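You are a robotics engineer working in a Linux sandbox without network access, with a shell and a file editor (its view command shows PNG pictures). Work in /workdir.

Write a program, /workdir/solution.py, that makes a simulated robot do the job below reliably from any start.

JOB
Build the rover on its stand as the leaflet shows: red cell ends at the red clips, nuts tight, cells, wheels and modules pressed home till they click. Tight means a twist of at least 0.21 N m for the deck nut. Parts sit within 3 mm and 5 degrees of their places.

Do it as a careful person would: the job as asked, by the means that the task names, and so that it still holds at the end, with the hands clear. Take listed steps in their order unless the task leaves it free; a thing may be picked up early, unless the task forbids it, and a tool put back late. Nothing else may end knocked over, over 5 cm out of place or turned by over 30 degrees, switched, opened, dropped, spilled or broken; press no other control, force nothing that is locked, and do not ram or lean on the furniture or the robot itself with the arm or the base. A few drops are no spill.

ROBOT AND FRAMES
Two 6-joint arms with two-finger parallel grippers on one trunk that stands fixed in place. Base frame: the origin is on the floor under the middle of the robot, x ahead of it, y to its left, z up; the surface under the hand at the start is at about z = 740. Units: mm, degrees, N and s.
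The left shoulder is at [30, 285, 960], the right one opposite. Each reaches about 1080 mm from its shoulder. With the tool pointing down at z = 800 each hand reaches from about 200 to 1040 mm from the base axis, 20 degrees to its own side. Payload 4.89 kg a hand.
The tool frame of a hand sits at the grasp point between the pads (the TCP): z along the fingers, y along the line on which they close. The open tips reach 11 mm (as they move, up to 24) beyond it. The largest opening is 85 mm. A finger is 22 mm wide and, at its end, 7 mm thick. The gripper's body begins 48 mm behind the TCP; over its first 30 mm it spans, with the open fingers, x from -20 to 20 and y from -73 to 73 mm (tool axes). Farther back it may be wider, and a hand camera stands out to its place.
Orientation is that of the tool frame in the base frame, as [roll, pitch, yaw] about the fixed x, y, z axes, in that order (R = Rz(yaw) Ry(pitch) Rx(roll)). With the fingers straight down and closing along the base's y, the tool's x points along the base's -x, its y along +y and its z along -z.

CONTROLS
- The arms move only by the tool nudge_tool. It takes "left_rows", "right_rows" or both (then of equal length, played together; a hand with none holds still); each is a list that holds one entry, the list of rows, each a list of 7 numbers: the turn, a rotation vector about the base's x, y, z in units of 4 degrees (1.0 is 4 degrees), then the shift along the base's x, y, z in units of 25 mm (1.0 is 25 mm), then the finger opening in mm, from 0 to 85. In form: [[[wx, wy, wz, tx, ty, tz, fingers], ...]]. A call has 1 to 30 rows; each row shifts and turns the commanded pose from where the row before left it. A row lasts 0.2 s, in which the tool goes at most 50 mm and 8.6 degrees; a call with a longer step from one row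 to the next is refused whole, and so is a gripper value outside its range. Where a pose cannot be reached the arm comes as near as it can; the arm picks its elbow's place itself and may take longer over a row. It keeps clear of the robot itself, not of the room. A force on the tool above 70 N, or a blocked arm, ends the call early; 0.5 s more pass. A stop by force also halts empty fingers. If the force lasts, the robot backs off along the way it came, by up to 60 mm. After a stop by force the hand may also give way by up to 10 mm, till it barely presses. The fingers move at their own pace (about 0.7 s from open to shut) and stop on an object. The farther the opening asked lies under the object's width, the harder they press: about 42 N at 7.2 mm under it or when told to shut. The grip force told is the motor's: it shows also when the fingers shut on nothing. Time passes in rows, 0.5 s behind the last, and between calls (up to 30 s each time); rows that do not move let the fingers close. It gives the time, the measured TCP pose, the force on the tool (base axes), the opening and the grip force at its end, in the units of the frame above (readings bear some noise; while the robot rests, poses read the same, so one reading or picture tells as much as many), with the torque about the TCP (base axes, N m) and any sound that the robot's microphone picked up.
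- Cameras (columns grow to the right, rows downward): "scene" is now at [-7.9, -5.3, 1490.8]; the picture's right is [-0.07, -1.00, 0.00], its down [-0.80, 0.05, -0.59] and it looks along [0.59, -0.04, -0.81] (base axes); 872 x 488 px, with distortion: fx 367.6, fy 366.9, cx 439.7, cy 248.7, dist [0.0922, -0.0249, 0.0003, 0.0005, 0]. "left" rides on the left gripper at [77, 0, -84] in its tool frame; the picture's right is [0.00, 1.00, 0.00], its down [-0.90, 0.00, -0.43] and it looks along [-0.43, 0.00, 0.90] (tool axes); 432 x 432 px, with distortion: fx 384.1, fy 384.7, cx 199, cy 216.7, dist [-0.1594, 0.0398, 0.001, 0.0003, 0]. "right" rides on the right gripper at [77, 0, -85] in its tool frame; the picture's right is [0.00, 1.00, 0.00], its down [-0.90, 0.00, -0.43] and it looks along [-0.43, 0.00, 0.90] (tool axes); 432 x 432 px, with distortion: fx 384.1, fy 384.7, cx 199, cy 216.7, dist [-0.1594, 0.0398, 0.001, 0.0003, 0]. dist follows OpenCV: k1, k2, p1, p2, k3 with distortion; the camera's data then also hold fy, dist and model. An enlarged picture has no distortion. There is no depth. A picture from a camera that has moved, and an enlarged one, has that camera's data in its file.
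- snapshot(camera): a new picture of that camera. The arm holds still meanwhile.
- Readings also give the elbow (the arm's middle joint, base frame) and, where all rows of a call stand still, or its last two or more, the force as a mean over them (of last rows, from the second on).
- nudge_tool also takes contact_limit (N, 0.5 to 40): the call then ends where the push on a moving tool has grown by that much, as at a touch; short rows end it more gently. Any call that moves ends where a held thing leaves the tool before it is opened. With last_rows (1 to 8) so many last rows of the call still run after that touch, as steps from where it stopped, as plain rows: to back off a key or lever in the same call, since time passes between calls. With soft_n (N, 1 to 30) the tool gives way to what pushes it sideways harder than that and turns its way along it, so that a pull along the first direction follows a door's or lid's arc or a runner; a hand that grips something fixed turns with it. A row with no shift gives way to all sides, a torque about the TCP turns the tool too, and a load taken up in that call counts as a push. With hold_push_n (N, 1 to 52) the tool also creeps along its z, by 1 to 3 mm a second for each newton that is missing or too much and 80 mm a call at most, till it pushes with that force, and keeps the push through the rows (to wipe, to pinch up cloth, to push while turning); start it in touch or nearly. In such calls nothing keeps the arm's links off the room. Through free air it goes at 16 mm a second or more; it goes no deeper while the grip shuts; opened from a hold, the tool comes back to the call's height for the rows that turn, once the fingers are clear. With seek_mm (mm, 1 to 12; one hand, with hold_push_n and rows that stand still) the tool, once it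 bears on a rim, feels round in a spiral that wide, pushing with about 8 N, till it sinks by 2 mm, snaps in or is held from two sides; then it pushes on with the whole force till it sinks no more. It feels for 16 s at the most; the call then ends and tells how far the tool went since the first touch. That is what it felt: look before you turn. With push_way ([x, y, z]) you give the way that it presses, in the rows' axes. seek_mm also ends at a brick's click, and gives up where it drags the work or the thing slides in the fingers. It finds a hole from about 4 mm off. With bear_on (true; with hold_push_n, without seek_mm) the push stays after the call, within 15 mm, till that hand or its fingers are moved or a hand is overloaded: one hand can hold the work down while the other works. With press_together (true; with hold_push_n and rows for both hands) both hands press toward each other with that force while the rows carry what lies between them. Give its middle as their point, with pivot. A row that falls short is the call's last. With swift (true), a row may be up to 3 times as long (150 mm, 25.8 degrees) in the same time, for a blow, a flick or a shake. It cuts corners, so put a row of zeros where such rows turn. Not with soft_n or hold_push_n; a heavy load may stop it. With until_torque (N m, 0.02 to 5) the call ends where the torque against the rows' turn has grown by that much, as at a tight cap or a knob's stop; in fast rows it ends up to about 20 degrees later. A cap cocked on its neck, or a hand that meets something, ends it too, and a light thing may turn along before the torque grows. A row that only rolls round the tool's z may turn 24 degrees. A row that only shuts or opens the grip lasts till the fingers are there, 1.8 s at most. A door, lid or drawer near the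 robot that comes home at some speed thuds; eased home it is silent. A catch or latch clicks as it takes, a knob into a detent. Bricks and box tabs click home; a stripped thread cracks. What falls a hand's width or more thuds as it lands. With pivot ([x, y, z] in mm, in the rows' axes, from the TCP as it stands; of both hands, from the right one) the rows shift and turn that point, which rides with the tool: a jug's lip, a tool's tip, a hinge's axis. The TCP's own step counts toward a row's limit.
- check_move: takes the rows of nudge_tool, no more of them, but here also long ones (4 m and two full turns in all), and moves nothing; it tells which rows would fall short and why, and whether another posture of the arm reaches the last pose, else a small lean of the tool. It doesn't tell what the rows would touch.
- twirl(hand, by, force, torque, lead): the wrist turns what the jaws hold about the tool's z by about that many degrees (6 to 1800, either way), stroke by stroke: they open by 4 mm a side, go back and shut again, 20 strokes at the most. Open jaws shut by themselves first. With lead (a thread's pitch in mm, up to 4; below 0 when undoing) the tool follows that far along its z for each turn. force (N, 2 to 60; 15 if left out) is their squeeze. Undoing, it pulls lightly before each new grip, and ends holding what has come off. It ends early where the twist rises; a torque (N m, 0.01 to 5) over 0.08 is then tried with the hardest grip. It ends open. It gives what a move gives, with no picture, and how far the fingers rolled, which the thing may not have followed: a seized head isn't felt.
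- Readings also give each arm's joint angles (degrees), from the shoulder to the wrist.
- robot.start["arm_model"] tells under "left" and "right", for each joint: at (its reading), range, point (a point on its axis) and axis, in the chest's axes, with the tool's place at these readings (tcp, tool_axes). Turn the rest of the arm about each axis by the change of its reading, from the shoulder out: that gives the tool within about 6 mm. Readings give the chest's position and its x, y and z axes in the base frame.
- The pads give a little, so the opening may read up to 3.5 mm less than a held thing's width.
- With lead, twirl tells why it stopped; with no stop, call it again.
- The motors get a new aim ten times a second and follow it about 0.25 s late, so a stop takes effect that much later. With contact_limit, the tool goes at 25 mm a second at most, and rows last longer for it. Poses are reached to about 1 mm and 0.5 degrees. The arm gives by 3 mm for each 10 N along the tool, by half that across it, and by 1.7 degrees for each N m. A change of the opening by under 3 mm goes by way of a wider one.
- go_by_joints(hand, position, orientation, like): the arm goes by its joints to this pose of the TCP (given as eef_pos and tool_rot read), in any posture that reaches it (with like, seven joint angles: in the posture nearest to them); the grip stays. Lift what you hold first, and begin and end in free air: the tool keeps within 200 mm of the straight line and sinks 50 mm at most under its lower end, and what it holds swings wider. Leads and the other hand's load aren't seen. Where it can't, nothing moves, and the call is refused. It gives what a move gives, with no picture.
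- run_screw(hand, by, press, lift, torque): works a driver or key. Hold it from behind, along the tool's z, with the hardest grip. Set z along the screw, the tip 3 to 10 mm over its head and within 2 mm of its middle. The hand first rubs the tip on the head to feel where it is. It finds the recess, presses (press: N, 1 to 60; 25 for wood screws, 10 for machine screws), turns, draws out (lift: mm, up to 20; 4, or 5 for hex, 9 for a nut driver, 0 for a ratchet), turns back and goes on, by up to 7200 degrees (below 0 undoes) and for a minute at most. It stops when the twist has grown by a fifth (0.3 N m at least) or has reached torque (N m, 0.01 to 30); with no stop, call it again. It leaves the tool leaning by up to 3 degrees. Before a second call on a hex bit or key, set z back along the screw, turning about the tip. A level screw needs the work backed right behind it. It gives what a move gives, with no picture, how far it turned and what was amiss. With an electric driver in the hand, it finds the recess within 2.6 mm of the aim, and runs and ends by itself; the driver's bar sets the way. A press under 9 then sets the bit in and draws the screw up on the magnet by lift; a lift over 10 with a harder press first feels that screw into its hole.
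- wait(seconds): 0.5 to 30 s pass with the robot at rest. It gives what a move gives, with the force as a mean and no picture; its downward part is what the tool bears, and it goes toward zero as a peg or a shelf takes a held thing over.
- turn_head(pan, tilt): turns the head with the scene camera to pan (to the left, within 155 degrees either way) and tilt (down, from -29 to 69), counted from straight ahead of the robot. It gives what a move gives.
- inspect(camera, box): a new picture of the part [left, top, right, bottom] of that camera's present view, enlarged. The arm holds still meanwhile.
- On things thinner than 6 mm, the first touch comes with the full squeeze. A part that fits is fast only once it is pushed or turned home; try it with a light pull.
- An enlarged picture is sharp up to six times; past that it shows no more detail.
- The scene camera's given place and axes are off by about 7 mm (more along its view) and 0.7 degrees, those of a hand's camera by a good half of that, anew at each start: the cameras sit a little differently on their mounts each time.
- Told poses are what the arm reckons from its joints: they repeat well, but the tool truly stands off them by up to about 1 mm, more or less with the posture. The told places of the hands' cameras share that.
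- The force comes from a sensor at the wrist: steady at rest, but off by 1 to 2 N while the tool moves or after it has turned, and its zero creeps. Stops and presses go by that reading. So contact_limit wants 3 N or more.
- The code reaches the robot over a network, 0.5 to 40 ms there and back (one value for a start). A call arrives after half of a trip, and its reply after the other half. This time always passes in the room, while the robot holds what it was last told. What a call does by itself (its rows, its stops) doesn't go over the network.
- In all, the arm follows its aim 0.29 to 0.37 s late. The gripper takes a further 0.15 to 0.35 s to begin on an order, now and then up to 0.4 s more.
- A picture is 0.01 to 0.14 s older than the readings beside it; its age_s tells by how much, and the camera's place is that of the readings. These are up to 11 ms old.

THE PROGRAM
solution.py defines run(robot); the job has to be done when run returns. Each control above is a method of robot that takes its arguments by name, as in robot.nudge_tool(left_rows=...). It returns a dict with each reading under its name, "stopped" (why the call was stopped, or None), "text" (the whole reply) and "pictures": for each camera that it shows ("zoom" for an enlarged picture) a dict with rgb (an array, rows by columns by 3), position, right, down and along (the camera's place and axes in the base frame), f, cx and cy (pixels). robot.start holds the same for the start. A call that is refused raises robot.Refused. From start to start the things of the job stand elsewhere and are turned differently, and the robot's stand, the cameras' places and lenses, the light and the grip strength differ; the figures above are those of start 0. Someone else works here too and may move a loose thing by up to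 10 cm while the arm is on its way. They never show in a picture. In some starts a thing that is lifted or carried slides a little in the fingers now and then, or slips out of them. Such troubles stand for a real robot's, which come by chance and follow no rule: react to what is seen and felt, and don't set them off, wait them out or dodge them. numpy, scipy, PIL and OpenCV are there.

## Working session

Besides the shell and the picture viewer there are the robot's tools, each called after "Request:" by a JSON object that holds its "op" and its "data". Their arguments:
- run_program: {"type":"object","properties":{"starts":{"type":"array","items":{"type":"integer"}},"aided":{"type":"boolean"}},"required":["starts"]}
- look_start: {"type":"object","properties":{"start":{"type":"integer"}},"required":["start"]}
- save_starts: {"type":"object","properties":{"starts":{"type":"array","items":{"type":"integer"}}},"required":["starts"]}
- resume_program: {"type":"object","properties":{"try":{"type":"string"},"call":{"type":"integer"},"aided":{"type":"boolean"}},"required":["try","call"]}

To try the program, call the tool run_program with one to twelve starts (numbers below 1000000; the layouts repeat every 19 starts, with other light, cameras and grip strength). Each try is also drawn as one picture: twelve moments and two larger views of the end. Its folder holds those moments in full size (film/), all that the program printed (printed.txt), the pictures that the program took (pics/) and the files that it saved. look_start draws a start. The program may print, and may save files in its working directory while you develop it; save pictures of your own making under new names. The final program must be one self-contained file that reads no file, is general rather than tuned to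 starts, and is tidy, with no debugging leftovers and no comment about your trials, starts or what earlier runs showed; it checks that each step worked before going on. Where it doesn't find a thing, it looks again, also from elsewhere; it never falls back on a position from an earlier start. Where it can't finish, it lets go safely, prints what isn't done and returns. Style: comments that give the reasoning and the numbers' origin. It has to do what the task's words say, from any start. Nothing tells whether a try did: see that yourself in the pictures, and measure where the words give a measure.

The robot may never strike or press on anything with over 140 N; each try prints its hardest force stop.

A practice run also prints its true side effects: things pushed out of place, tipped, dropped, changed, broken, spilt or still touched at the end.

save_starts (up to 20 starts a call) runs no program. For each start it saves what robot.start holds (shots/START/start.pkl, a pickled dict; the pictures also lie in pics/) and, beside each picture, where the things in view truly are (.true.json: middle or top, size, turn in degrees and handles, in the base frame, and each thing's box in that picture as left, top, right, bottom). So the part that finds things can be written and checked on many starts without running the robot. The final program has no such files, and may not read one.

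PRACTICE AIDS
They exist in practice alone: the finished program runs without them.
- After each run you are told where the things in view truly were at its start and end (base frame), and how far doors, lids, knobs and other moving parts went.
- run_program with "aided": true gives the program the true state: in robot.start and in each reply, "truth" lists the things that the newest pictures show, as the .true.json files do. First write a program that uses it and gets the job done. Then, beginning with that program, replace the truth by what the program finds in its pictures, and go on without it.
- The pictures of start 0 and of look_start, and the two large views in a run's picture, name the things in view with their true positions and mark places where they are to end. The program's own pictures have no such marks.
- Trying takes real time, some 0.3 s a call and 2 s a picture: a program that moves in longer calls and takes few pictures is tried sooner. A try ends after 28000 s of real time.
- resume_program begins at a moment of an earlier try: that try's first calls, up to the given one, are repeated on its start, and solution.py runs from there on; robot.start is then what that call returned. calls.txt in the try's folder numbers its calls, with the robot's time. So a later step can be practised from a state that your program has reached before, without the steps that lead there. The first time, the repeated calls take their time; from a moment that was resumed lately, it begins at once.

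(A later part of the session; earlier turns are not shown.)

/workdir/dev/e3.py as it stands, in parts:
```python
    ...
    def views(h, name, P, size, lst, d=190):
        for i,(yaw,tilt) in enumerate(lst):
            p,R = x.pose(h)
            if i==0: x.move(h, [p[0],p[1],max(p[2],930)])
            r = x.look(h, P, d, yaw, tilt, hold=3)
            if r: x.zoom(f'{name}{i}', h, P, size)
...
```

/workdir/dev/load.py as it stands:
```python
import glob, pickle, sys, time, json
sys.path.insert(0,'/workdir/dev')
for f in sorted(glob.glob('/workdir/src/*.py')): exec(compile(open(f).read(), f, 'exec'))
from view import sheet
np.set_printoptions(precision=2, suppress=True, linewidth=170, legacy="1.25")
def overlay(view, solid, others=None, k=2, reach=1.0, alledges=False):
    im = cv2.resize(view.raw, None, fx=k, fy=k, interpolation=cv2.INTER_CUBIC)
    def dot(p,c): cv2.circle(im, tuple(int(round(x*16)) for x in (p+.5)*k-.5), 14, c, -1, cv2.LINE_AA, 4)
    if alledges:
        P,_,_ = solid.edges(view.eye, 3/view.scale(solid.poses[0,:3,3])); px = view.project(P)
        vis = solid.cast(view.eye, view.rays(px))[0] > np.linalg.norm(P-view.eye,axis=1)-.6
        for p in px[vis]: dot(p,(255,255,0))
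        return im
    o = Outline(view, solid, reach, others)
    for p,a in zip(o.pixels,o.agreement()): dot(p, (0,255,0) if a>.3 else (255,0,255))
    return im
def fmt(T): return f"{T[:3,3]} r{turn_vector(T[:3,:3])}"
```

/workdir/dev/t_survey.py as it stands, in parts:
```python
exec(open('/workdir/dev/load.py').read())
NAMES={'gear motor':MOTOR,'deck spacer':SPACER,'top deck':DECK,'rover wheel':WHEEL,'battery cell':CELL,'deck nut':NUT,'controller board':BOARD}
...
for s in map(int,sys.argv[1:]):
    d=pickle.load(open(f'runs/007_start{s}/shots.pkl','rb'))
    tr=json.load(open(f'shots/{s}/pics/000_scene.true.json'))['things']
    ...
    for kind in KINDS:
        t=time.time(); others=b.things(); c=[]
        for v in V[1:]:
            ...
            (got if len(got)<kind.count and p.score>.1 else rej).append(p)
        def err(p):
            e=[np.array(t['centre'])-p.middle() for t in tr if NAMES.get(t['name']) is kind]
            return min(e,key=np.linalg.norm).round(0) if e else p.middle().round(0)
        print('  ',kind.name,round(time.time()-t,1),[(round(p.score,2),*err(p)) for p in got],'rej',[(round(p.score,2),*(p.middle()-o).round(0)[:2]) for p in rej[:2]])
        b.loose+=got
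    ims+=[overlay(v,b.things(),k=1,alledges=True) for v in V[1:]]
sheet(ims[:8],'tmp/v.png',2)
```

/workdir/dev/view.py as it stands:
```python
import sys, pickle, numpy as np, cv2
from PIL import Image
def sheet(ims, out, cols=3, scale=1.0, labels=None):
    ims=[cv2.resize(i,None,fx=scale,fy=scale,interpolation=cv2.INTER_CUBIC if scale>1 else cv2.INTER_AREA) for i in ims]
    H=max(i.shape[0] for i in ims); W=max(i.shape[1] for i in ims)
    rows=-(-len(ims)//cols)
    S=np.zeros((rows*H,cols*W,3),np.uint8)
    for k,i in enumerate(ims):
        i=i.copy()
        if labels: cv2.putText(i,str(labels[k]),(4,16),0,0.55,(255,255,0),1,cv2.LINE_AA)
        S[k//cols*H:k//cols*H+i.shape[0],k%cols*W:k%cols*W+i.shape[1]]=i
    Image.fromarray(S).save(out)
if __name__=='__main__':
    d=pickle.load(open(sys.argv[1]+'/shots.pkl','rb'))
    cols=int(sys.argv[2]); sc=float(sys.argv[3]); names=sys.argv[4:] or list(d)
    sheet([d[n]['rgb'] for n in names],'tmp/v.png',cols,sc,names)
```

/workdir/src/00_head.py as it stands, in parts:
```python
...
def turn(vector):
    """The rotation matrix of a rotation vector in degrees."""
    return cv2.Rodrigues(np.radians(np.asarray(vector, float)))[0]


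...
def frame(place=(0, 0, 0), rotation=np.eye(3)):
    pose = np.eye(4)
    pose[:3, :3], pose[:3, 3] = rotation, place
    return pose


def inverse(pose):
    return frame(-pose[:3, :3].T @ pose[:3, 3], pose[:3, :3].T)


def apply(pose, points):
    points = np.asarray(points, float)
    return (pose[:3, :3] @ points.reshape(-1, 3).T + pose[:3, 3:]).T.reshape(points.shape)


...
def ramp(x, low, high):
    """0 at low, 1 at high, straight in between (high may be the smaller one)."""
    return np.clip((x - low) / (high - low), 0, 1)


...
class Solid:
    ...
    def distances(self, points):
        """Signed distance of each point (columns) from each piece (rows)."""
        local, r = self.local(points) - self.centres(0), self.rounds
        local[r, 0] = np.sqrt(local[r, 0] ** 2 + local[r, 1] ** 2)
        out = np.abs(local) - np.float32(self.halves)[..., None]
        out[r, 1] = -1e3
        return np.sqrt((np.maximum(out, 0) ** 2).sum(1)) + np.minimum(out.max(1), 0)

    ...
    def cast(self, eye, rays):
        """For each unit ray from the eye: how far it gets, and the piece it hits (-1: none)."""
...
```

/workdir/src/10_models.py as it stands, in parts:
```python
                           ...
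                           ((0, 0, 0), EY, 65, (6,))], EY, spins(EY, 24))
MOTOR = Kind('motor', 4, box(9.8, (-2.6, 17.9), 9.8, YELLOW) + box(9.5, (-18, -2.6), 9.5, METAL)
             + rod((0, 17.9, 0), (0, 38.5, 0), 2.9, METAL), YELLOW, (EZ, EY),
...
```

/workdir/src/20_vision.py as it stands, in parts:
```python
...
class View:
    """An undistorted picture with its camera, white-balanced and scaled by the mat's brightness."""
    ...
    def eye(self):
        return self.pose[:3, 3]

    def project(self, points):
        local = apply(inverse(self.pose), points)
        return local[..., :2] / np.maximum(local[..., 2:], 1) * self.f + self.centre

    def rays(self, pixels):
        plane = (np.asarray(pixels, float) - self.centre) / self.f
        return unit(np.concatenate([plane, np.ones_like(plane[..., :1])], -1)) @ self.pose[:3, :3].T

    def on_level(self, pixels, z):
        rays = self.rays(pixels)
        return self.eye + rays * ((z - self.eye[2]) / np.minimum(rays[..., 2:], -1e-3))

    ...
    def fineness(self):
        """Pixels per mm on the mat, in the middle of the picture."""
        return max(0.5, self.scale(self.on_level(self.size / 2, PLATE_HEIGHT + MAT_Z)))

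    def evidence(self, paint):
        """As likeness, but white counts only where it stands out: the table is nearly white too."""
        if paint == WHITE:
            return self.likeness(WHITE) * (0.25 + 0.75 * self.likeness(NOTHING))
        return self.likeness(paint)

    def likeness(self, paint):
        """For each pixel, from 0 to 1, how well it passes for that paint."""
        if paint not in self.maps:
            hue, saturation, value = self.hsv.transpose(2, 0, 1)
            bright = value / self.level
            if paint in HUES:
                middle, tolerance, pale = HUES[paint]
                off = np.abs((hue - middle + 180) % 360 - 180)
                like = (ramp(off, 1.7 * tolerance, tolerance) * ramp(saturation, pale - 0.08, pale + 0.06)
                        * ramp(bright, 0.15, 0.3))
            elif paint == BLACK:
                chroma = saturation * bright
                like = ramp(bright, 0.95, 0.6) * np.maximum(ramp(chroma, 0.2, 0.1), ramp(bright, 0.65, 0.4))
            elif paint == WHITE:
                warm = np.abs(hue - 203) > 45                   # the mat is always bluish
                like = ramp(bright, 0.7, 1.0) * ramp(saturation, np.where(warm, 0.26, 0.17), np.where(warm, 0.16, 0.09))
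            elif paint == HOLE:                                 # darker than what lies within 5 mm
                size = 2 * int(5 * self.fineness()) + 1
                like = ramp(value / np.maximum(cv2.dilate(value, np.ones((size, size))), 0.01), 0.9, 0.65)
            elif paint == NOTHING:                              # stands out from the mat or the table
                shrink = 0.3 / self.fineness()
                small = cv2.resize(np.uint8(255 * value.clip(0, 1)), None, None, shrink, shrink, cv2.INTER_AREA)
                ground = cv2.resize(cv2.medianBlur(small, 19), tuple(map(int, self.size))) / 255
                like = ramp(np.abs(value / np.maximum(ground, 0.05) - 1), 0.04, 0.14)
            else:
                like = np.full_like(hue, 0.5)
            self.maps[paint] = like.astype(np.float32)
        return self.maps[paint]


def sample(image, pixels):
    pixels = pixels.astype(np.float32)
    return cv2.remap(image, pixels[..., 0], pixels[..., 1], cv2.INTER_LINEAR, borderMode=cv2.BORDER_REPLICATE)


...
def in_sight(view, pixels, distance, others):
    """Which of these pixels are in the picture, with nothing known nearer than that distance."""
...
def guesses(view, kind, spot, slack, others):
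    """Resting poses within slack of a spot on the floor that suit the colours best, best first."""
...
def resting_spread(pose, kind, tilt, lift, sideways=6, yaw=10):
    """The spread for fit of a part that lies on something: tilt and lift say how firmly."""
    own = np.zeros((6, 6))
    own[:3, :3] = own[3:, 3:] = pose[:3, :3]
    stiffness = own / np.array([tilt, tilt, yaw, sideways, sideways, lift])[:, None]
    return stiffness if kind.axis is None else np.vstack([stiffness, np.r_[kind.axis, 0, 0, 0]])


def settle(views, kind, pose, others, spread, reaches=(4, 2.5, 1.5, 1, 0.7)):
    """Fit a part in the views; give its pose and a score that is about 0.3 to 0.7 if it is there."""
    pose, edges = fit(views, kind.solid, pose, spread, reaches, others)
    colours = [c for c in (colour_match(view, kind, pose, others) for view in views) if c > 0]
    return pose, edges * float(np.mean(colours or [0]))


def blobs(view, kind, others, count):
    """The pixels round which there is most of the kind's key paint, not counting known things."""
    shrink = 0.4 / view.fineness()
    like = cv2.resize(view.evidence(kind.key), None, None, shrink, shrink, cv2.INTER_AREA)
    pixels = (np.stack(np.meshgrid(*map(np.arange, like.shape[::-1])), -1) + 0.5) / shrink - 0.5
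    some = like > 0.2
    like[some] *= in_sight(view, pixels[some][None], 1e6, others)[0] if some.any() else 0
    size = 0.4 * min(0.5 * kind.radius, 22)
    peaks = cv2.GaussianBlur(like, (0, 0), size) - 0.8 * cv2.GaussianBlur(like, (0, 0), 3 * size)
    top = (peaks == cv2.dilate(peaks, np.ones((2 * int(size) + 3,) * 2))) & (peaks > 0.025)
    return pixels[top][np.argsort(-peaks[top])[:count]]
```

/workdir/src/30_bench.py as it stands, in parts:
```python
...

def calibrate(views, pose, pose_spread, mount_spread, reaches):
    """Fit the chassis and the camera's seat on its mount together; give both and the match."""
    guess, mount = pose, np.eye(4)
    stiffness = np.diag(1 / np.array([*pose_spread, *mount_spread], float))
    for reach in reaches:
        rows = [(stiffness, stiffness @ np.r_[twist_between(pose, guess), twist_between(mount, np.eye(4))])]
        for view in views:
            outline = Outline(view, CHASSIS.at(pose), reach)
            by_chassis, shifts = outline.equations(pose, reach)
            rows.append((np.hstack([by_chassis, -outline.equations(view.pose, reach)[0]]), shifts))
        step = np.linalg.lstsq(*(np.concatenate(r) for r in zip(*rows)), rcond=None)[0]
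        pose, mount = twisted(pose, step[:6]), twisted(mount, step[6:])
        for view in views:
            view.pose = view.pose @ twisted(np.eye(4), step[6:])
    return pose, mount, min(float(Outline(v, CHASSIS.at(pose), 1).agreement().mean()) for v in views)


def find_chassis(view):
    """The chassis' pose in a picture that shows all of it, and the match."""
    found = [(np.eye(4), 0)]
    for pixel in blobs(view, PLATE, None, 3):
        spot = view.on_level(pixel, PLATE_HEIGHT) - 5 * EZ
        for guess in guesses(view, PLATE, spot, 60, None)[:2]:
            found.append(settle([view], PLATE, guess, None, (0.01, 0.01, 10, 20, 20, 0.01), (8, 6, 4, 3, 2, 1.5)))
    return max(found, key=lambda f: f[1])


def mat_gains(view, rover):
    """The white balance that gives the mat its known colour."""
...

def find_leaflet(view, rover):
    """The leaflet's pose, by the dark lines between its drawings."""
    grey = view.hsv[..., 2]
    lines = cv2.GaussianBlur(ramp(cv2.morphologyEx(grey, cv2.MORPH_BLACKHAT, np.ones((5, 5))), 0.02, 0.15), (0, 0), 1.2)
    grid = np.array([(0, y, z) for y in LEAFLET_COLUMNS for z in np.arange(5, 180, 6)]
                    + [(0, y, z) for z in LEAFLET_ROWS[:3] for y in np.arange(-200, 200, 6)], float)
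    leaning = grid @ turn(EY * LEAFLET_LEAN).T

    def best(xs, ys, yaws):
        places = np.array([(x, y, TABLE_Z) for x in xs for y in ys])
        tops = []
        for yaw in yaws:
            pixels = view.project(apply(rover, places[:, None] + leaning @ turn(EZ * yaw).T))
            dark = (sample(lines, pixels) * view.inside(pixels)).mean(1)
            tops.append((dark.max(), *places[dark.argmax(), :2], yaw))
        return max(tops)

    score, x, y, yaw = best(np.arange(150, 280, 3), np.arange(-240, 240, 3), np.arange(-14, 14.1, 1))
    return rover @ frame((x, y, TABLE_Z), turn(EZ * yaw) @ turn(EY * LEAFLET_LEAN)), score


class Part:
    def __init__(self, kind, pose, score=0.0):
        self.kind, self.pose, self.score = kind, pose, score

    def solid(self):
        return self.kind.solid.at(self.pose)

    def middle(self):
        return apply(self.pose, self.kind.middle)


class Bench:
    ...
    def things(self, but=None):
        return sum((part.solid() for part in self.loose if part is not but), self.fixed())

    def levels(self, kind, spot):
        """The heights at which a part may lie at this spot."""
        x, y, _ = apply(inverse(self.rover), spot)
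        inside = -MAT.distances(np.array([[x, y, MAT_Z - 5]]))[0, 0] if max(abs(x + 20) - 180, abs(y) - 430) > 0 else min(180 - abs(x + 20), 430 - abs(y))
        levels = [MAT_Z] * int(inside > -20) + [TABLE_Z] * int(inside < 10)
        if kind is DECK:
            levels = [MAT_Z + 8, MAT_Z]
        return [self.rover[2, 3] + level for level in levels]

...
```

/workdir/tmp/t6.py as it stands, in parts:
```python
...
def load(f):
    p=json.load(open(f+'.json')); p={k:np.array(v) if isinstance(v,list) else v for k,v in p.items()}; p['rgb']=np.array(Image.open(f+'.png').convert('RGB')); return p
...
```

```bash
cd /workdir && python3 - <<'EOF'
p='/workdir/src/20_vision.py'
s=open(p).read()
a=s.index("def blobs(")
s=s[:a]+'''def blobs(view, kind, others, wanted=None):
    """The pixels round which there is most of the kind's key paint, not counting known things."""
    shrink = 0.4 / view.fineness()
    like = cv2.resize(view.evidence(kind.key), None, None, shrink, shrink, cv2.INTER_AREA)
    pixels = (np.stack(np.meshgrid(*map(np.arange, like.shape[::-1])), -1) + 0.5) / shrink - 0.5
    some = like > 0.1
    if some.any():
        like[some] *= in_sight(view, pixels[some][None], 1e6, others)[0]
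    size = 0.4 * min(0.5 * kind.radius, 22)
    peaks = cv2.GaussianBlur(like, (0, 0), size) - 0.8 * cv2.GaussianBlur(like, (0, 0), 3 * size)
    top = (peaks == cv2.dilate(peaks, np.ones((2 * int(size) + 3,) * 2))) & (peaks > 0.025)
    found = pixels[top][np.argsort(-peaks[top])]
    return found if wanted is None or not len(found) else found[wanted(found)]
'''
open(p,'w').write(s)
p='/workdir/src/30_bench.py'
s=open(p).read()
s=s.replace("for pixel in blobs(view, PLATE, None, 3):","for pixel in blobs(view, PLATE, None)[:3]:")
s=s.replace("""(8, 6, 4, 3, 2, 1.5)))
""","""(8, 6, 4, 3, 2, 1.5)))
        if found[-1][1] > 0.25:
            break
""")
a=s.index("def find_leaflet"); b=s.index("class Part")
s=s[:a]+'''def find_leaflet(view, rover):
    """The leaflet's pose, by the dark lines between its drawings."""
    dark = ramp(cv2.morphologyEx(view.hsv[..., 2], cv2.MORPH_BLACKHAT, np.ones((5, 5))), 0.02, 0.12)
    dark *= ramp(cv2.blur(view.likeness(WHITE), (9, 9)), 0.5, 0.8)          # lines on blank paper only
    grid = np.array([(0, y, z) for y in LEAFLET_COLUMNS for z in np.arange(5, 180, 12)]
                    + [(0, y, z) for z in LEAFLET_ROWS[:3] for y in np.arange(-200, 200, 12)], float)

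    def pose(x, y, yaw):
        return rover @ frame((x, y, TABLE_Z), turn(EZ * yaw) @ turn(EY * LEAFLET_LEAN))

    best = (0, 210, 0, 0)
    for step, counts in ((5, (14, 45, 8)), (1.5, (4, 4, 4))):
        lines = cv2.GaussianBlur(dark, (0, 0), 0.5 * step * view.fineness())
        xs, ys, yaws = (middle + np.arange(-n, n + 1) * size
                        for middle, n, size in zip(best[1:], counts, (step, step, 0.35 * step)))
        places, tops = np.array([(x, y, 0) for x in xs for y in ys]), []
        for yaw in yaws:
            pixels = view.project(apply(pose(0, 0, yaw), grid) + (places @ rover[:3, :3].T)[:, None])
            scores = (sample(lines, pixels) * view.inside(pixels)).mean(1)
            tops.append((scores.max(), *places[scores.argmax(), :2], yaw))
        best = max(tops)
    return pose(*best[1:]), best[0]


'''+s[b:]
a=s.index("    def levels(")
s=s[:a]+'''    def missing(self, kind):
        return kind.count - sum(part.kind is kind for part in self.loose + self.fitted)

    def on_mat(self, point):
        """How far within the mat's border a point lies; below zero it is off the mat."""
        local = apply(inverse(self.rover @ MAT.poses[0]), point)
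        return (MAT.halves[0] - np.abs(local))[..., :2].min(-1)

    def levels(self, kind, spot):
        """The heights at which a part near this spot may lie."""
        inside = self.on_mat(spot)
        levels = [MAT_Z + 8] * (kind is DECK) + [MAT_Z] * int(inside > -25) + [TABLE_Z] * int(inside < 15)
        return [self.rover[2, 3] + level for level in levels]

    def detect(self, views, kind, pixel, others):
        """The best fit of such a part that takes in a pixel of the first view."""
        view, found = views[0], [Part(kind, np.eye(4))]
        slack = max(12, 0.9 * kind.radius)
        for level in self.levels(kind, view.on_level(pixel, self.rover[2, 3] + MAT_Z + 5)):
            spot = view.on_level(pixel, level + 10) - 10 * EZ
            near = others.near(spot, kind.radius + slack + 50)
            for guess in guesses(view, kind, spot, slack, near):
                inside = self.on_mat(apply(guess, kind.middle))
                tilt = 10 if abs(inside) < kind.radius else 1       # it may hang over the mat's border
                spread = resting_spread(guess, kind, tilt, tilt / 4)
                found.append(Part(kind, *settle(views, kind, guess, near, spread, (5, 4, 2.5, 1.5))))
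        return max(found, key=lambda part: part.score)

    def search(self, views, kinds=KINDS):
        """Add the parts that are missing and that one of these views shows."""
        for kind in kinds:
            found, others = [], self.things()
            for view in views if self.missing(kind) else ():
                def on_table(pixels):
                    return self.on_mat(view.on_level(pixels, self.rover[2, 3] + MAT_Z)) > -140
                tried = 0
                for pixel in blobs(view, kind, others, on_table):
                    ray = view.rays(pixel[None])
                    if not any(p.score > SURE and p.solid().cast(view.eye, ray)[1][0] >= 0 for p in found):
                        found.append(self.detect([view], kind, pixel, others))
                        tried += found[-1].score < SURE
                    if tried == 8:
                        break
            self.rej = []
            for part in sorted(found, key=lambda p: -p.score):
                apart = self.things().distances(part.middle()[None]).min() > 3
                if part.score > LIKELY and apart and self.missing(kind):
                    self.loose.append(part)
                elif apart: self.rej.append(part)
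'''
s=s.replace("def calibrate(","LIKELY, SURE = 0.2, 0.4          # scores of a fit from which a part is taken to be there\n\n\ndef calibrate(")
open(p,'w').write(s)
p='/workdir/dev/t_survey.py'
s=open(p).read()
a=s.index("        t=time.time(); others"); b=s.index("        def err(p)")
s=s[:a]+"        t=time.time(); b.search(V[1:],[kind]); got=[p for p in b.loose if p.kind is kind]; rej=b.rej\n"+s[b:]
s=s.replace("        b.loose+=got\n","")
s=s.replace("[(round(p.score,2),*err(p)) for p in got]","' '.join(f'{p.score:.2f}{err(p).astype(int)}' for p in got)").replace("[(round(p.score,2),*(p.middle()-o).round(0)[:2]) for p in rej[:2]]","' '.join(f'{p.score:.2f}{(p.middle()-o)[:2].astype(int)}' for p in rej[:2] if p.score>.08)")
open(p,'w').write(s)
EOF
(python3 dev/t_survey.py 17 9 0 3 > tmp/a.txt; cp tmp/v.png tmp/v1.png; python3 dev/t_survey.py 10 11 12 14 > tmp/b.txt); cat tmp/a.txt tmp/b.txt
```

```text
17 chassis [540.91  62.41 781.  ] r[-0.   -0.    0.67] 0.32 true [535.   49.5 781. ] 1.9
 gains [1.03 1.   0.97]
 mount [ 3.44  8.05 13.11] r[0.23 0.53 0.47] 0.5923493393319497
 leaflet [200. -23. -41.] r[-0.6  30.    2.22] 0.47079325 0.5
   deck 0.5 0.70[-1  1  1] rej 
   motor 0.6 0.71[0 1 0] 0.70[1 1 0] 0.66[1 1 0] 0.63[1 1 0] rej 
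   cell 0.2 0.53[1 0 0] 0.53[-1  1  0] rej 
   controller 0.4 0.45[ 1  0 -1] rej 
   line sensor 0.3 0.63[503 -90 756] rej 
   sonar 0.4 0.69[298 113 748] rej 
   beacon 0.1 0.49[307 -58 753] rej 
   wheel 1.8 0.57[1 1 0] 0.55[1 1 0] 0.51[1 1 0] 0.47[1 1 0] rej 0.14[-316 -426] 0.08[ 33 -90]
   nut 3.1 0.76[0 1 0] 0.73[0 1 0] rej 0.22[150 -96] 0.12[-225   90]
   spacer 2.7 0.42[-11   1  10] rej 0.13[-220   88] 0.12[173 -58]
9 chassis [543.84 -49.81 781.  ] r[ 0.    0.   -0.68] 0.31 true [535.  -50.5 781. ] 1.8
 gains [1.05 1.02 0.93]
 mount [  0.21  18.46 -11.63] r[ 0.71  0.1  -0.92] 0.5454100508981304
 leaflet [182.  55. -41.] r[-0.32 30.    1.2 ] 0.42613462 0.4
   deck 0.4 0.65[-8  4  8] rej 
   motor 0.6 0.69[0 0 0] 0.69[1 0 0] 0.69[0 0 0] 0.68[ 0 -1  0] rej 
   cell 0.3 0.49[-5 -1  4] 0.49[0 1 0] rej 
   controller 0.3 0.44[0 0 0] rej 
   line sensor 0.5 0.56[ 714 -318  746] rej 
   sonar 0.4 0.45[376 196 767] rej 
   beacon 0.1 0.50[ 402 -316  763] rej 
   wheel 2.1 0.58[1 1 0] 0.52[1 1 0] 0.52[ 1  0 -1] 0.49[1 1 0] rej 0.21[-345 -548] 0.12[-207 -243]
   nut 2.9 0.72[0 1 0] 0.71[0 1 0] rej 0.19[-141  -47] 0.19[-141  -45]
   spacer 2.8 0.62[1 1 0] 0.61[-4 -2 10] rej 0.11[-318  411] 0.10[-300  412]
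0 chassis [583.37   4.93 781.  ] r[0.   0.   0.39] 0.33 true [585.    0.5 781. ] 1.5
 gains [1.   1.01 1.  ]
 mount [  2.25   8.66 -12.57] r[0.64 0.15 0.21] 0.5803412685556826
 leaflet [197.   96.5 -41. ] r[ 0.92 29.99 -3.42] 0.482085 0.5
   deck 0.5 0.65[-6  1  6] rej 
   motor 0.6 0.71[0 1 0] 0.71[0 1 0] 0.67[1 1 0] 0.65[1 1 0] rej 
   cell 0.2 0.49[ 0 -1  0] 0.42[-1 -1  0] rej 0.08[ 88 291]
   controller 0.3 0.47[ 1 -1  0] rej 
   line sensor 0.2 0.63[ 619 -201  756] rej 
   sonar 0.5 0.68[366  -3 757] rej 
   beacon 0.1 0.44[541 -92 763] rej 
   wheel 1.8 0.58[2 0 0] 0.56[2 0 0] 0.54[0 0 0] 0.54[0 1 0] rej 0.11[-294 -353]
   nut 4.4 0.75[0 0 0] 0.73[0 0 0] rej 0.25[ 45 119] 0.18[ 43 120]
   spacer 2.5 0.56[ 0 -1  0] 0.47[0 0 0] rej 0.13[-274  383] 0.13[-214   29]
3 chassis [633.75 -44.95 781.  ] r[0.   0.   0.14] 0.38 true [635. -50. 781.] 2.1
 gains [1.1  0.98 0.92]
 mount [ 4.98  7.1  -2.24] r[ 0.51 -0.    0.14] 0.5495722425327444
 leaflet [193.5 -71.5 -41. ] r[-0.14 30.    0.51] 0.4376324 0.5
   deck 0.4 0.57[-13   4  10] rej 
   motor 0.6 0.72[0 1 0] 0.70[0 0 0] 0.69[1 0 0] 0.68[1 0 0] rej 
   cell 0.5 0.50[-1  0  0] 0.40[ 0 -1  0] rej 
   controller 0.7 0.45[1 0 0] rej 
   line sensor 0.2 0.63[ 636 -351  756] rej 
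   sonar 0.4 0.51[658 122 767] rej 
   beacon 0.1 0.59[ 805 -309  753] rej 
   wheel 1.7 0.60[2 0 0] 0.59[0 1 0] 0.59[2 1 0] 0.58[0 1 0] rej 0.12[-298 -354]
   nut 3.9 0.73[0 1 0] 0.72[0 0 0] rej 0.20[-31 -70] 0.19[-31 -69]
   spacer 3.1 0.58[1 0 0] 0.43[0 0 0] rej 0.13[-236 -489] 0.12[-283 -477]
10 chassis [488.14 -48.33 781.  ] r[0.   0.   0.04] 0.41 true [485. -50. 781.] 1.3
 gains [0.93 1.02 1.05]
 mount [ 0.04 13.78 -4.91] r[ 0.79  0.19 -0.14] 0.5223626800928352
 leaflet [208.  80. -41.] r[-2.43 29.93  9.06] 0.41514623 0.5
   deck 0.4 0.59[-8  3  9] rej 
   motor 0.6 0.64[0 1 0] 0.64[0 0 0] 0.63[1 1 0] 0.59[ 0 -1  0] rej 
   cell 0.2 0.52[ 0 -1  0] 0.49[ 0 -1  0] rej 
   controller 0.3 0.42[ 1  0 -1] rej 
   line sensor 0.2 0.44[ 506 -301  756] rej 
   sonar 0.6 0.53[614 -41 767] rej 
   beacon 0.3 0.45[ 294 -263  763] rej 
   wheel 2.7 0.59[1 0 0] 0.48[1 0 0] 0.37[1 1 0] rej 0.12[-114 -253] 0.10[-289 -514]
   nut 2.7 0.71[0 0 0] 0.69[0 0 0] rej 0.22[-19  92] 0.15[-109 -371]
   spacer 2.2 0.58[0 0 0] 0.30[ 253 -359   12] rej 0.19[-121 -376] 0.19[-104 -360]
11 chassis [636.59  52.18 781.  ] r[-0.    0.    0.05] 0.31 true [635.  50. 781.] 1.8
 gains [1.06 1.01 0.93]
 mount [-1.23 15.34 -9.94] r[ 0.87  0.19 -0.08] 0.5509387467781689
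 leaflet [205.  55. -41.] r[-2.29 29.94  8.55] 0.44761786 0.4
   deck 0.4 0.65[-1  1  0] rej 
   motor 0.7 0.72[0 0 0] 0.70[0 0 0] 0.66[1 0 0] 0.66[1 0 0] rej 
   cell 0.2 0.53[0 0 0] 0.46[0 0 0] rej 
   controller 0.3 0.46[1 0 0] rej 
   line sensor 0.3 0.52[704 -62 756] rej 
   sonar 0.6 0.51[417 335 757] rej 
   beacon 0.1 0.47[ 452 -133  763] rej 
   wheel 1.8 0.58[0 1 0] 0.55[2 1 0] 0.55[2 1 0] 0.54[-1  2  0] rej 
   nut 2.8 0.71[0 1 0] 0.71[-1  1  0] rej 0.33[-184  273] 0.21[ 31 119]
   spacer 2.5 0.48[1 0 0] rej 0.15[-192  273] 0.09[-332  518]
12 chassis [608.07 -61.98 781.  ] r[ 0.    0.   -0.01] 0.27 true [585.  -49.5 781. ] 1.6
 gains [0.95 1.01 1.05]
 mount [-6.01 13.97  7.1 ] r[-0.31 -0.33 -0.25] 0.5662413329477142
 leaflet [211.5 -33.5 -41. ] r[-1.7  29.97  6.33] 0.3497503 0.3
   deck 0.4 0.64[-4  2  2] rej 
   motor 0.6 0.71[-1  0  0] 0.70[0 0 0] 0.67[2 6 0] 0.66[1 0 0] rej 
   cell 0.2 0.50[ 0 -1  0] 0.48[ 1 -1  0] rej 0.08[125 223]
   controller 0.3 0.45[1 1 0] rej 
   line sensor 0.2 0.63[ 587 -351  756] rej 
   sonar 0.4 0.47[603  56 767] rej 
   beacon 0.1 0.46[ 521 -262  763] rej 
   wheel 1.5 0.57[3 1 0] 0.53[-1  0  0] 0.52[3 2 0] 0.50[0 0 0] rej 0.11[-290 -312] 0.11[-301  370]
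   nut 2.4 0.71[-2  0  0] 0.68[-1  0  0] rej 0.17[101 158] 0.10[157 -84]
   spacer 2.2 0.52[-98 -46  -8] 0.45[1 0 0] rej 0.13[-301  408] 0.12[-295 -549]
14 chassis [545.7   0.1 781. ] r[0.   0.   0.14] 0.43 true [535.   0. 781.] 1.6
 gains [1.02 0.99 1.  ]
 mount [-2.54 11.77 -3.62] r[ 0.2   0.2  -0.03] 0.5475582025659512
 leaflet [203.5  78.5 -41. ] r[-1.51 29.97  5.64] 0.40505353 0.3
   deck 0.4 0.65[-2  1  1] rej 
   motor 0.6 0.71[0 0 0] 0.69[0 0 0] 0.66[1 0 0] 0.65[1 1 0] rej 
   cell 0.2 0.55[0 0 0] 0.47[ 0 -1  0] rej 0.08[ 88 291]
   controller 0.3 0.45[1 0 0] rej 
   line sensor 0.3 0.49[534 -84 756] rej 
   sonar 0.4 0.55[404 223 767] rej 
   beacon 0.1 0.53[ 577 -245  763] rej 
   wheel 1.8 0.54[-1  1  0] 0.51[2 1 0] 0.50[2 1 0] 0.47[0 0 0] rej 0.12[-27 -63] 0.09[-23 -63]
   nut 2.9 0.72[0 0 0] 0.71[-1  1  0] rej 0.20[-322  388] 0.10[-171  434]
   spacer 2.3 0.28[ 2  1 -1] 0.23[ -40 -144  -11] rej 0.15[-318  387] 0.10[-309  427]
```

```bash
cd /workdir && python3 - <<'EOF'
import json
for s in (10,11,12,14):
    tr=json.load(open(f'shots/{s}/pics/000_scene.true.json'))['things']
    print(s,[(t['centre'],t['tilt']) for t in tr if t['name']=='deck spacer'])
EOF
python3 -c "
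from PIL import Image
im=Image.open('/workdir/tmp/v.png'); print(im.size)"
```

```text
10 [([293.0, -35.0, 760.0], 0), ([457.0, 38.0, 760.0], 0)]
11 [([744.0, 2.0, 760.0], 0), ([663.0, 163.0, 760.0], 0)]
12 [([357.0, 50.0, 750.0], 0), ([680.0, 102.0, 760.0], 0)]
14 [([316.0, 289.0, 747.0], 90), ([670.0, 254.0, 760.0], 0)]
(1744, 1948)
```

View /workdir/tmp/v.png

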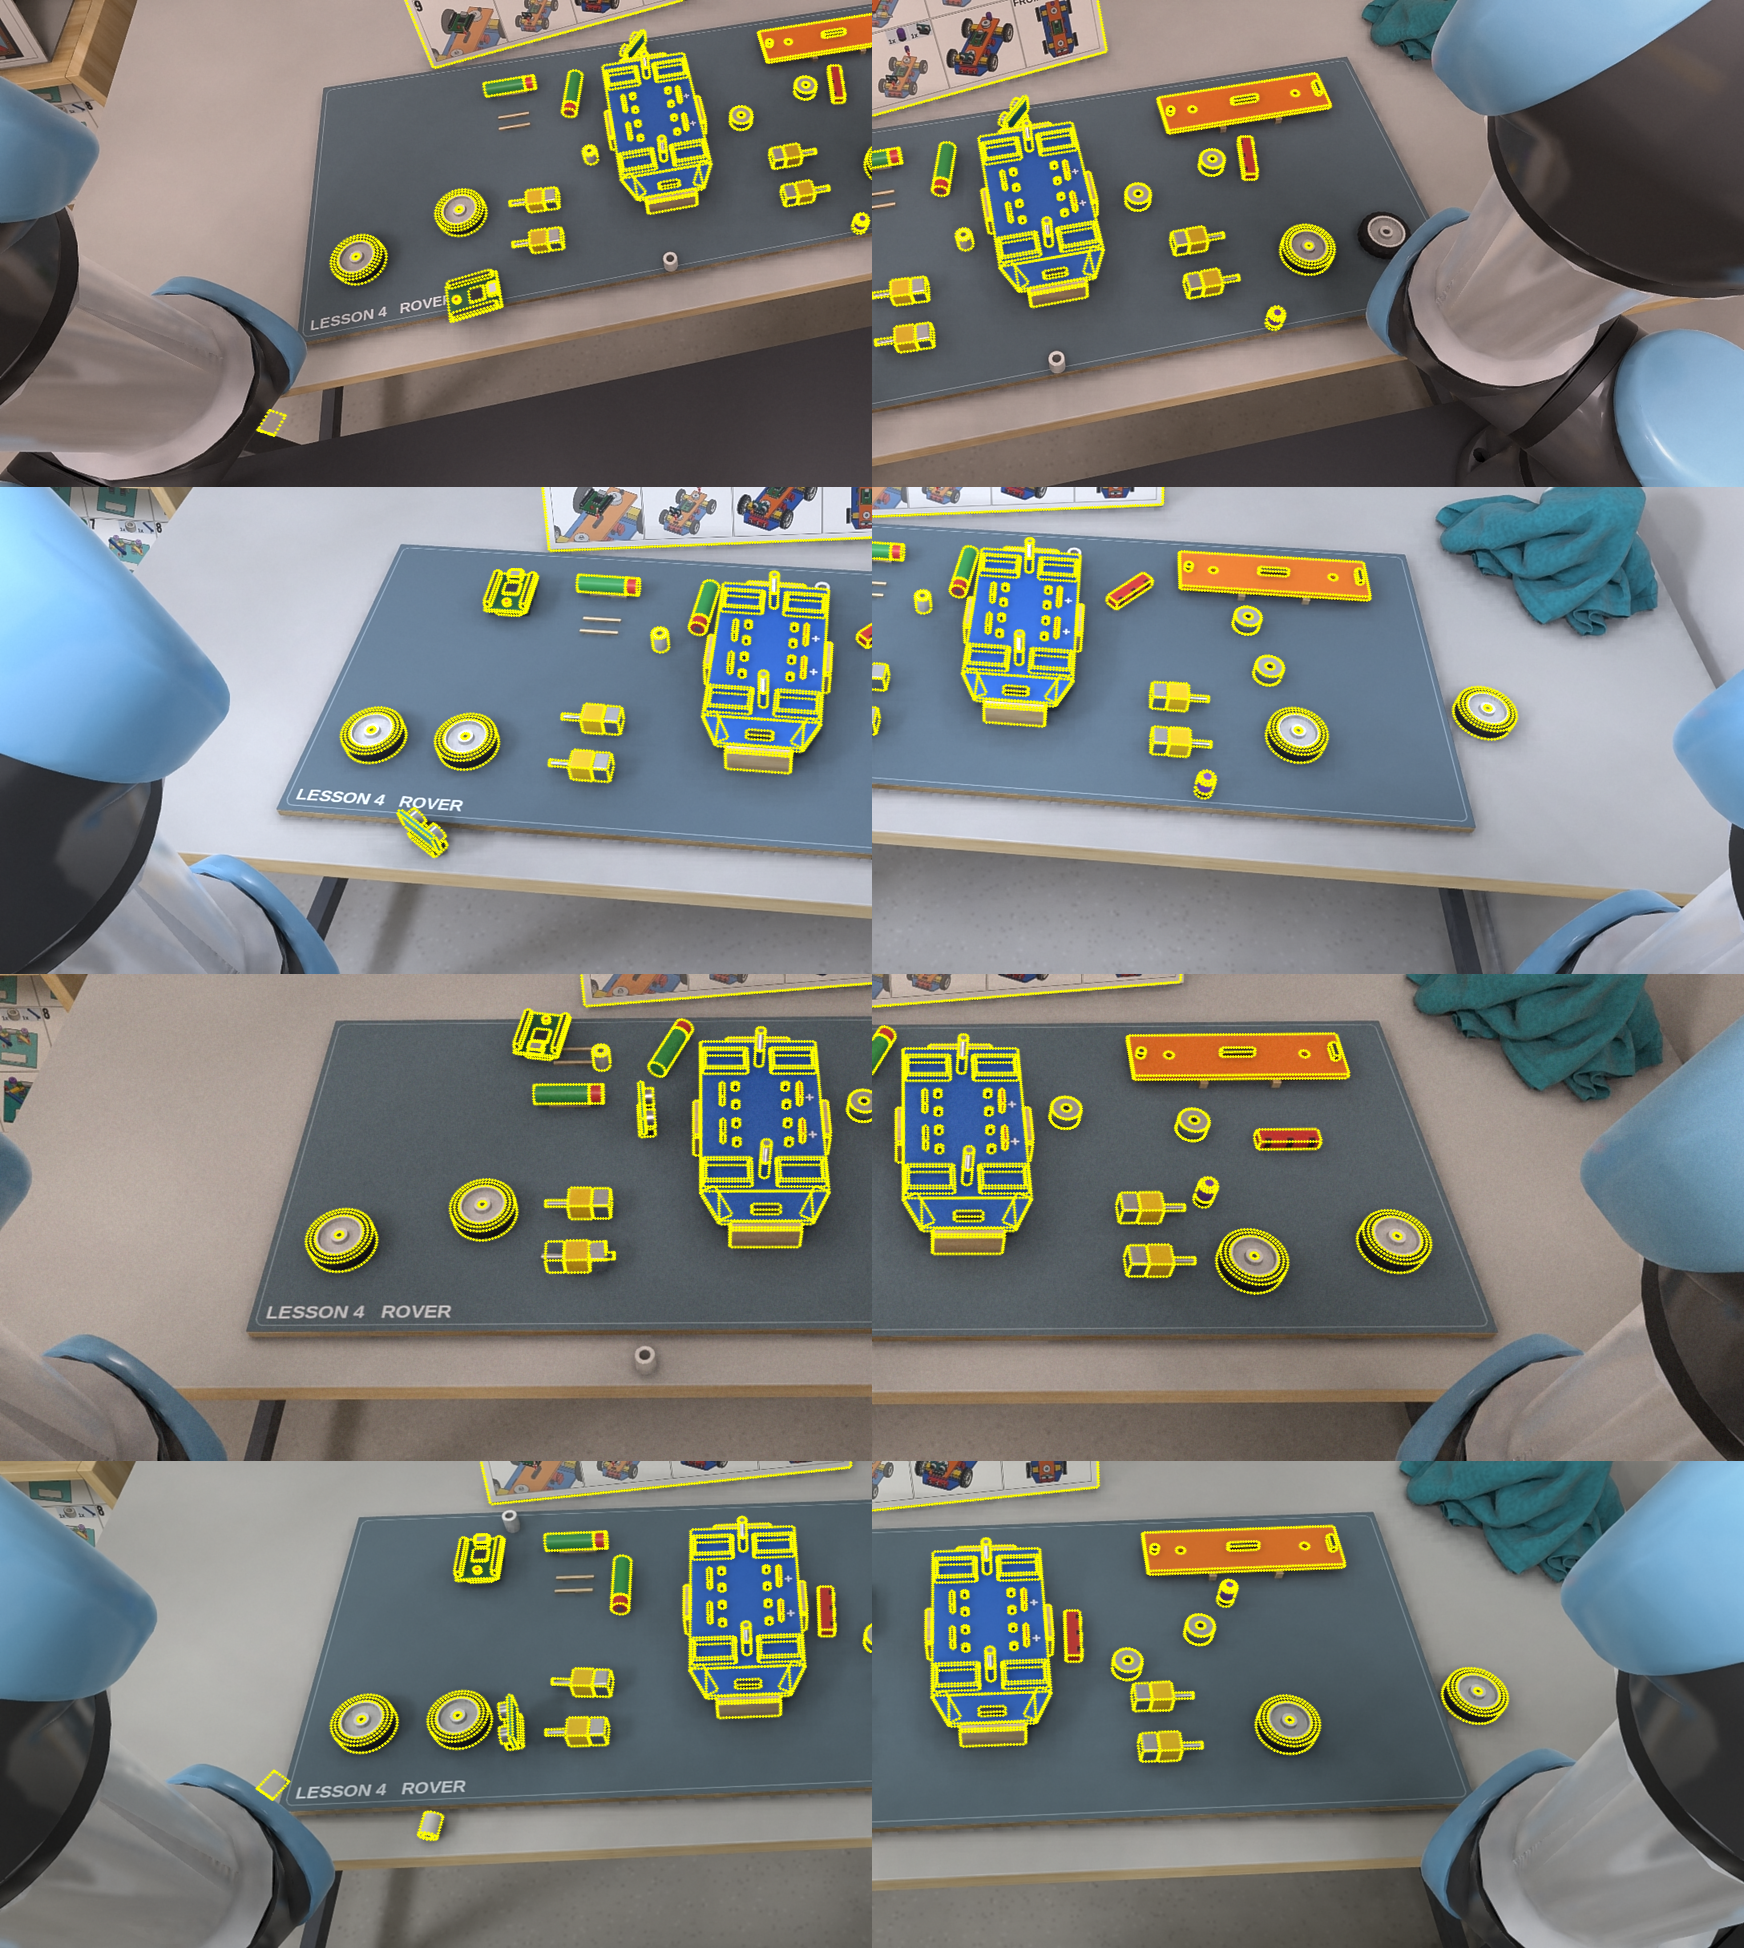

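```bash
cd /workdir && python3 - <<'EOF'
p='/workdir/src/20_vision.py'
s=open(p).read()
a=s.index("            elif paint == NOTHING:"); b=s.index("            else:\n                like = np.full_like")
s=s[:a]+'''            elif paint == NOTHING:                              # stands out: no 48 mm line of one shade crosses it
                reach, (rows, columns) = int(24 * self.fineness()) + 1, value.shape
                smooth = cv2.GaussianBlur(value, (0, 0), 0.8 * self.fineness())
                padded, least = np.pad(smooth, reach, 'edge'), np.inf
                for angle in np.radians(np.arange(0, 180, 6)):
                    ends = [reach + np.rint(side * reach * np.array([np.sin(angle), np.cos(angle)])).astype(int) for side in (-1, 1)]
                    least = np.minimum(least, np.maximum(*(np.abs(padded[r:r + rows, c:c + columns] - smooth) for r, c in ends)))
                like = ramp(least / np.maximum(smooth, 0.05), 0.02, 0.1)
'''+s[b:]
open(p,'w').write(s)
p='/workdir/src/10_models.py'
s=open(p).read()
s=s.replace("box(9.5, (-18, -2.6), 9.5, METAL)","box(9.5, (-18, -2.6), 9.5, WHITE)")
open(p,'w').write(s)
p='/workdir/src/30_bench.py'
s=open(p).read()
s=s.replace("if tried == 8:","if tried == 10:")
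open(p,'w').write(s)
EOF
(python3 dev/t_survey.py 17 9 0 3 > tmp/a.txt & python3 dev/t_survey.py 10 11 12 14 > tmp/b.txt; wait); cat tmp/a.txt tmp/b.txt | grep -E "chassis|motor|nut|spacer|wheel" | cut -c1-130
```

```text
17 chassis [540.91  62.41 781.  ] r[-0.   -0.    0.67] 0.32 true [535.   49.5 781. ] 5.7
   motor 0.7 0.37[1 1 0] 0.36[1 1 0] 0.34[1 1 0] 0.34[1 1 0] rej 
   wheel 4.2 0.57[1 1 0] 0.55[1 1 0] 0.52[1 1 0] 0.47[1 1 0] rej 0.14[-316 -426]
   nut 6.5 0.76[0 1 0] 0.66[0 1 0] rej 0.21[150 -96] 0.17[160 -97]
   spacer 3.7 0.44[-11   1  10] rej 0.12[-220   88] 0.12[-153  433]
9 chassis [543.84 -49.81 781.  ] r[ 0.    0.   -0.68] 0.3 true [535.  -50.5 781. ] 6.6
   motor 0.9 0.36[ 1 -1  0] 0.35[0 0 0] 0.34[0 0 0] 0.33[1 0 0] rej 
   wheel 5.5 0.58[1 1 0] 0.53[1 1 0] 0.52[ 1  0 -1] 0.49[1 1 0] rej 0.21[-345 -548] 0.12[-207 -243]
   nut 5.9 0.72[0 1 0] 0.71[0 1 0] rej 0.20[-141  -47] 0.19[-141  -47]
   spacer 2.1 0.66[-4 -2 10] 0.63[1 1 0] rej 0.17[-315  424] 0.11[ 164 -146]
0 chassis [583.37   4.93 781.  ] r[0.   0.   0.39] 0.33 true [585.    0.5 781. ] 5.1
   motor 1.2 0.37[0 1 0] 0.37[0 1 0] 0.35[1 1 0] 0.35[1 1 0] rej 
   wheel 4.6 0.58[2 0 0] 0.56[2 0 0] 0.54[0 0 0] 0.54[0 1 0] rej 0.11[-294 -353]
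   nut 4.3 0.75[0 0 0] 0.73[0 0 0] rej 0.26[ 45 119] 0.18[ -21 -157]
   spacer 2.5 0.55[ 0 -1  0] 0.49[0 0 0] rej 0.11[-301 -560] 0.11[-301 -560]
3 chassis [633.75 -44.95 781.  ] r[0.   0.   0.14] 0.38 true [635. -50. 781.] 5.0
   motor 0.8 0.55[ 0 -3  0] 0.36[1 0 0] 0.36[0 0 0] 0.35[2 0 0] rej 
   wheel 4.0 0.60[2 0 0] 0.59[0 1 0] 0.59[2 1 0] 0.58[0 1 0] rej 0.12[-298 -354] 0.08[-304  368]
   nut 5.1 0.73[0 1 0] 0.71[0 0 0] rej 0.21[-31 -70] 0.21[-31 -69]
   spacer 3.2 0.57[1 0 0] 0.47[0 0 0] rej 0.21[ 164 -275] 0.13[163 112]
10 chassis [488.14 -48.33 781.  ] r[0.   0.   0.04] 0.41 true [485. -50. 781.] 4.0
   motor 1.7 0.39[1 1 0] 0.36[1 0 0] 0.35[1 1 0] 0.34[ 0 -1  0] rej 
   wheel 6.3 0.59[1 0 0] 0.48[1 0 0] 0.37[1 1 0] rej 0.12[-114 -253] 0.10[-292 -510]
   nut 4.7 0.69[0 0 0] 0.68[0 0 0] rej 0.24[-184   13] 0.24[-18  92]
   spacer 5.5 0.67[1 0 0] 0.57[ 0 -1  0] rej 0.29[-280  447] 0.19[-104 -359]
11 chassis [636.59  52.18 781.  ] r[-0.    0.    0.05] 0.31 true [635.  50. 781.] 4.9
   motor 1.0 0.37[0 0 0] 0.36[0 0 0] 0.33[1 1 0] 0.31[1 1 0] rej 
   wheel 4.8 0.58[0 1 0] 0.55[-1  2  0] 0.55[2 1 0] 0.55[2 1 0] rej 
   nut 7.0 0.71[0 1 0] 0.70[-1  1  0] rej 0.21[ 32 119] 0.20[ 33 119]
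   spacer 2.4 0.49[1 0 0] rej 0.15[ -44 -438] 0.11[-272  368]
12 chassis [608.07 -61.98 781.  ] r[ 0.    0.   -0.01] 0.27 true [585.  -49.5 781. ] 5.2
   motor 0.9 0.35[-1  0  0] 0.34[0 0 0] 0.32[2 1 0] 0.31[2 0 0] rej 
   wheel 4.4 0.57[3 1 0] 0.53[-1  0  0] 0.52[3 2 0] 0.50[0 0 0] rej 0.13[-301  370] 0.11[-290 -312]
   nut 3.6 0.71[-2  0  0] 0.65[-1  0  0] rej 0.19[105 149] 0.15[-226   99]
   spacer 2.7 0.44[1 0 0] rej 0.14[-229   99] 0.13[-294 -549]
14 chassis [545.7   0.1 781. ] r[0.   0.   0.14] 0.43 true [535.   0. 781.] 5.0
   motor 0.8 0.37[0 0 0] 0.36[0 0 0] 0.36[1 1 0] 0.34[1 2 0] rej 
   wheel 4.2 0.52[-1  1  0] 0.51[2 1 0] 0.51[2 1 0] 0.47[0 0 0] rej 0.13[-27 -63] 0.09[-23 -63]
   nut 5.8 0.72[0 0 0] 0.71[-1  1  0] rej 0.20[-322  388] 0.13[-208  295]
   spacer 3.0 0.24[ 2  1 -1] 0.22[-21  -6   2] rej 0.15[-318  387] 0.12[ -59 -435]
```

```bash
cd /workdir && cat > dev/t_ev.py <<'EOF'
exec(open('/workdir/dev/load.py').read())
ims=[]
for s in (12,14):
    d=pickle.load(open(f'runs/007_start{s}/shots.pkl','rb'))
    M=View(d['M']); T,sc=find_chassis(M); g=mat_gains(M,T)
    v=View(d['L'],gains=g)
    g8=lambda m: np.repeat(np.uint8(255*m.clip(0,1))[...,None],3,2)
    ims+=[np.uint8(255*(v.image*1.3).clip(0,1))[:,230:],g8(v.likeness(WHITE))[:,230:],g8(v.likeness(NOTHING))[:,230:]]
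sheet(ims,'tmp/v.png',3)
EOF
python3 dev/t_ev.py
```

```text
(no output)
```

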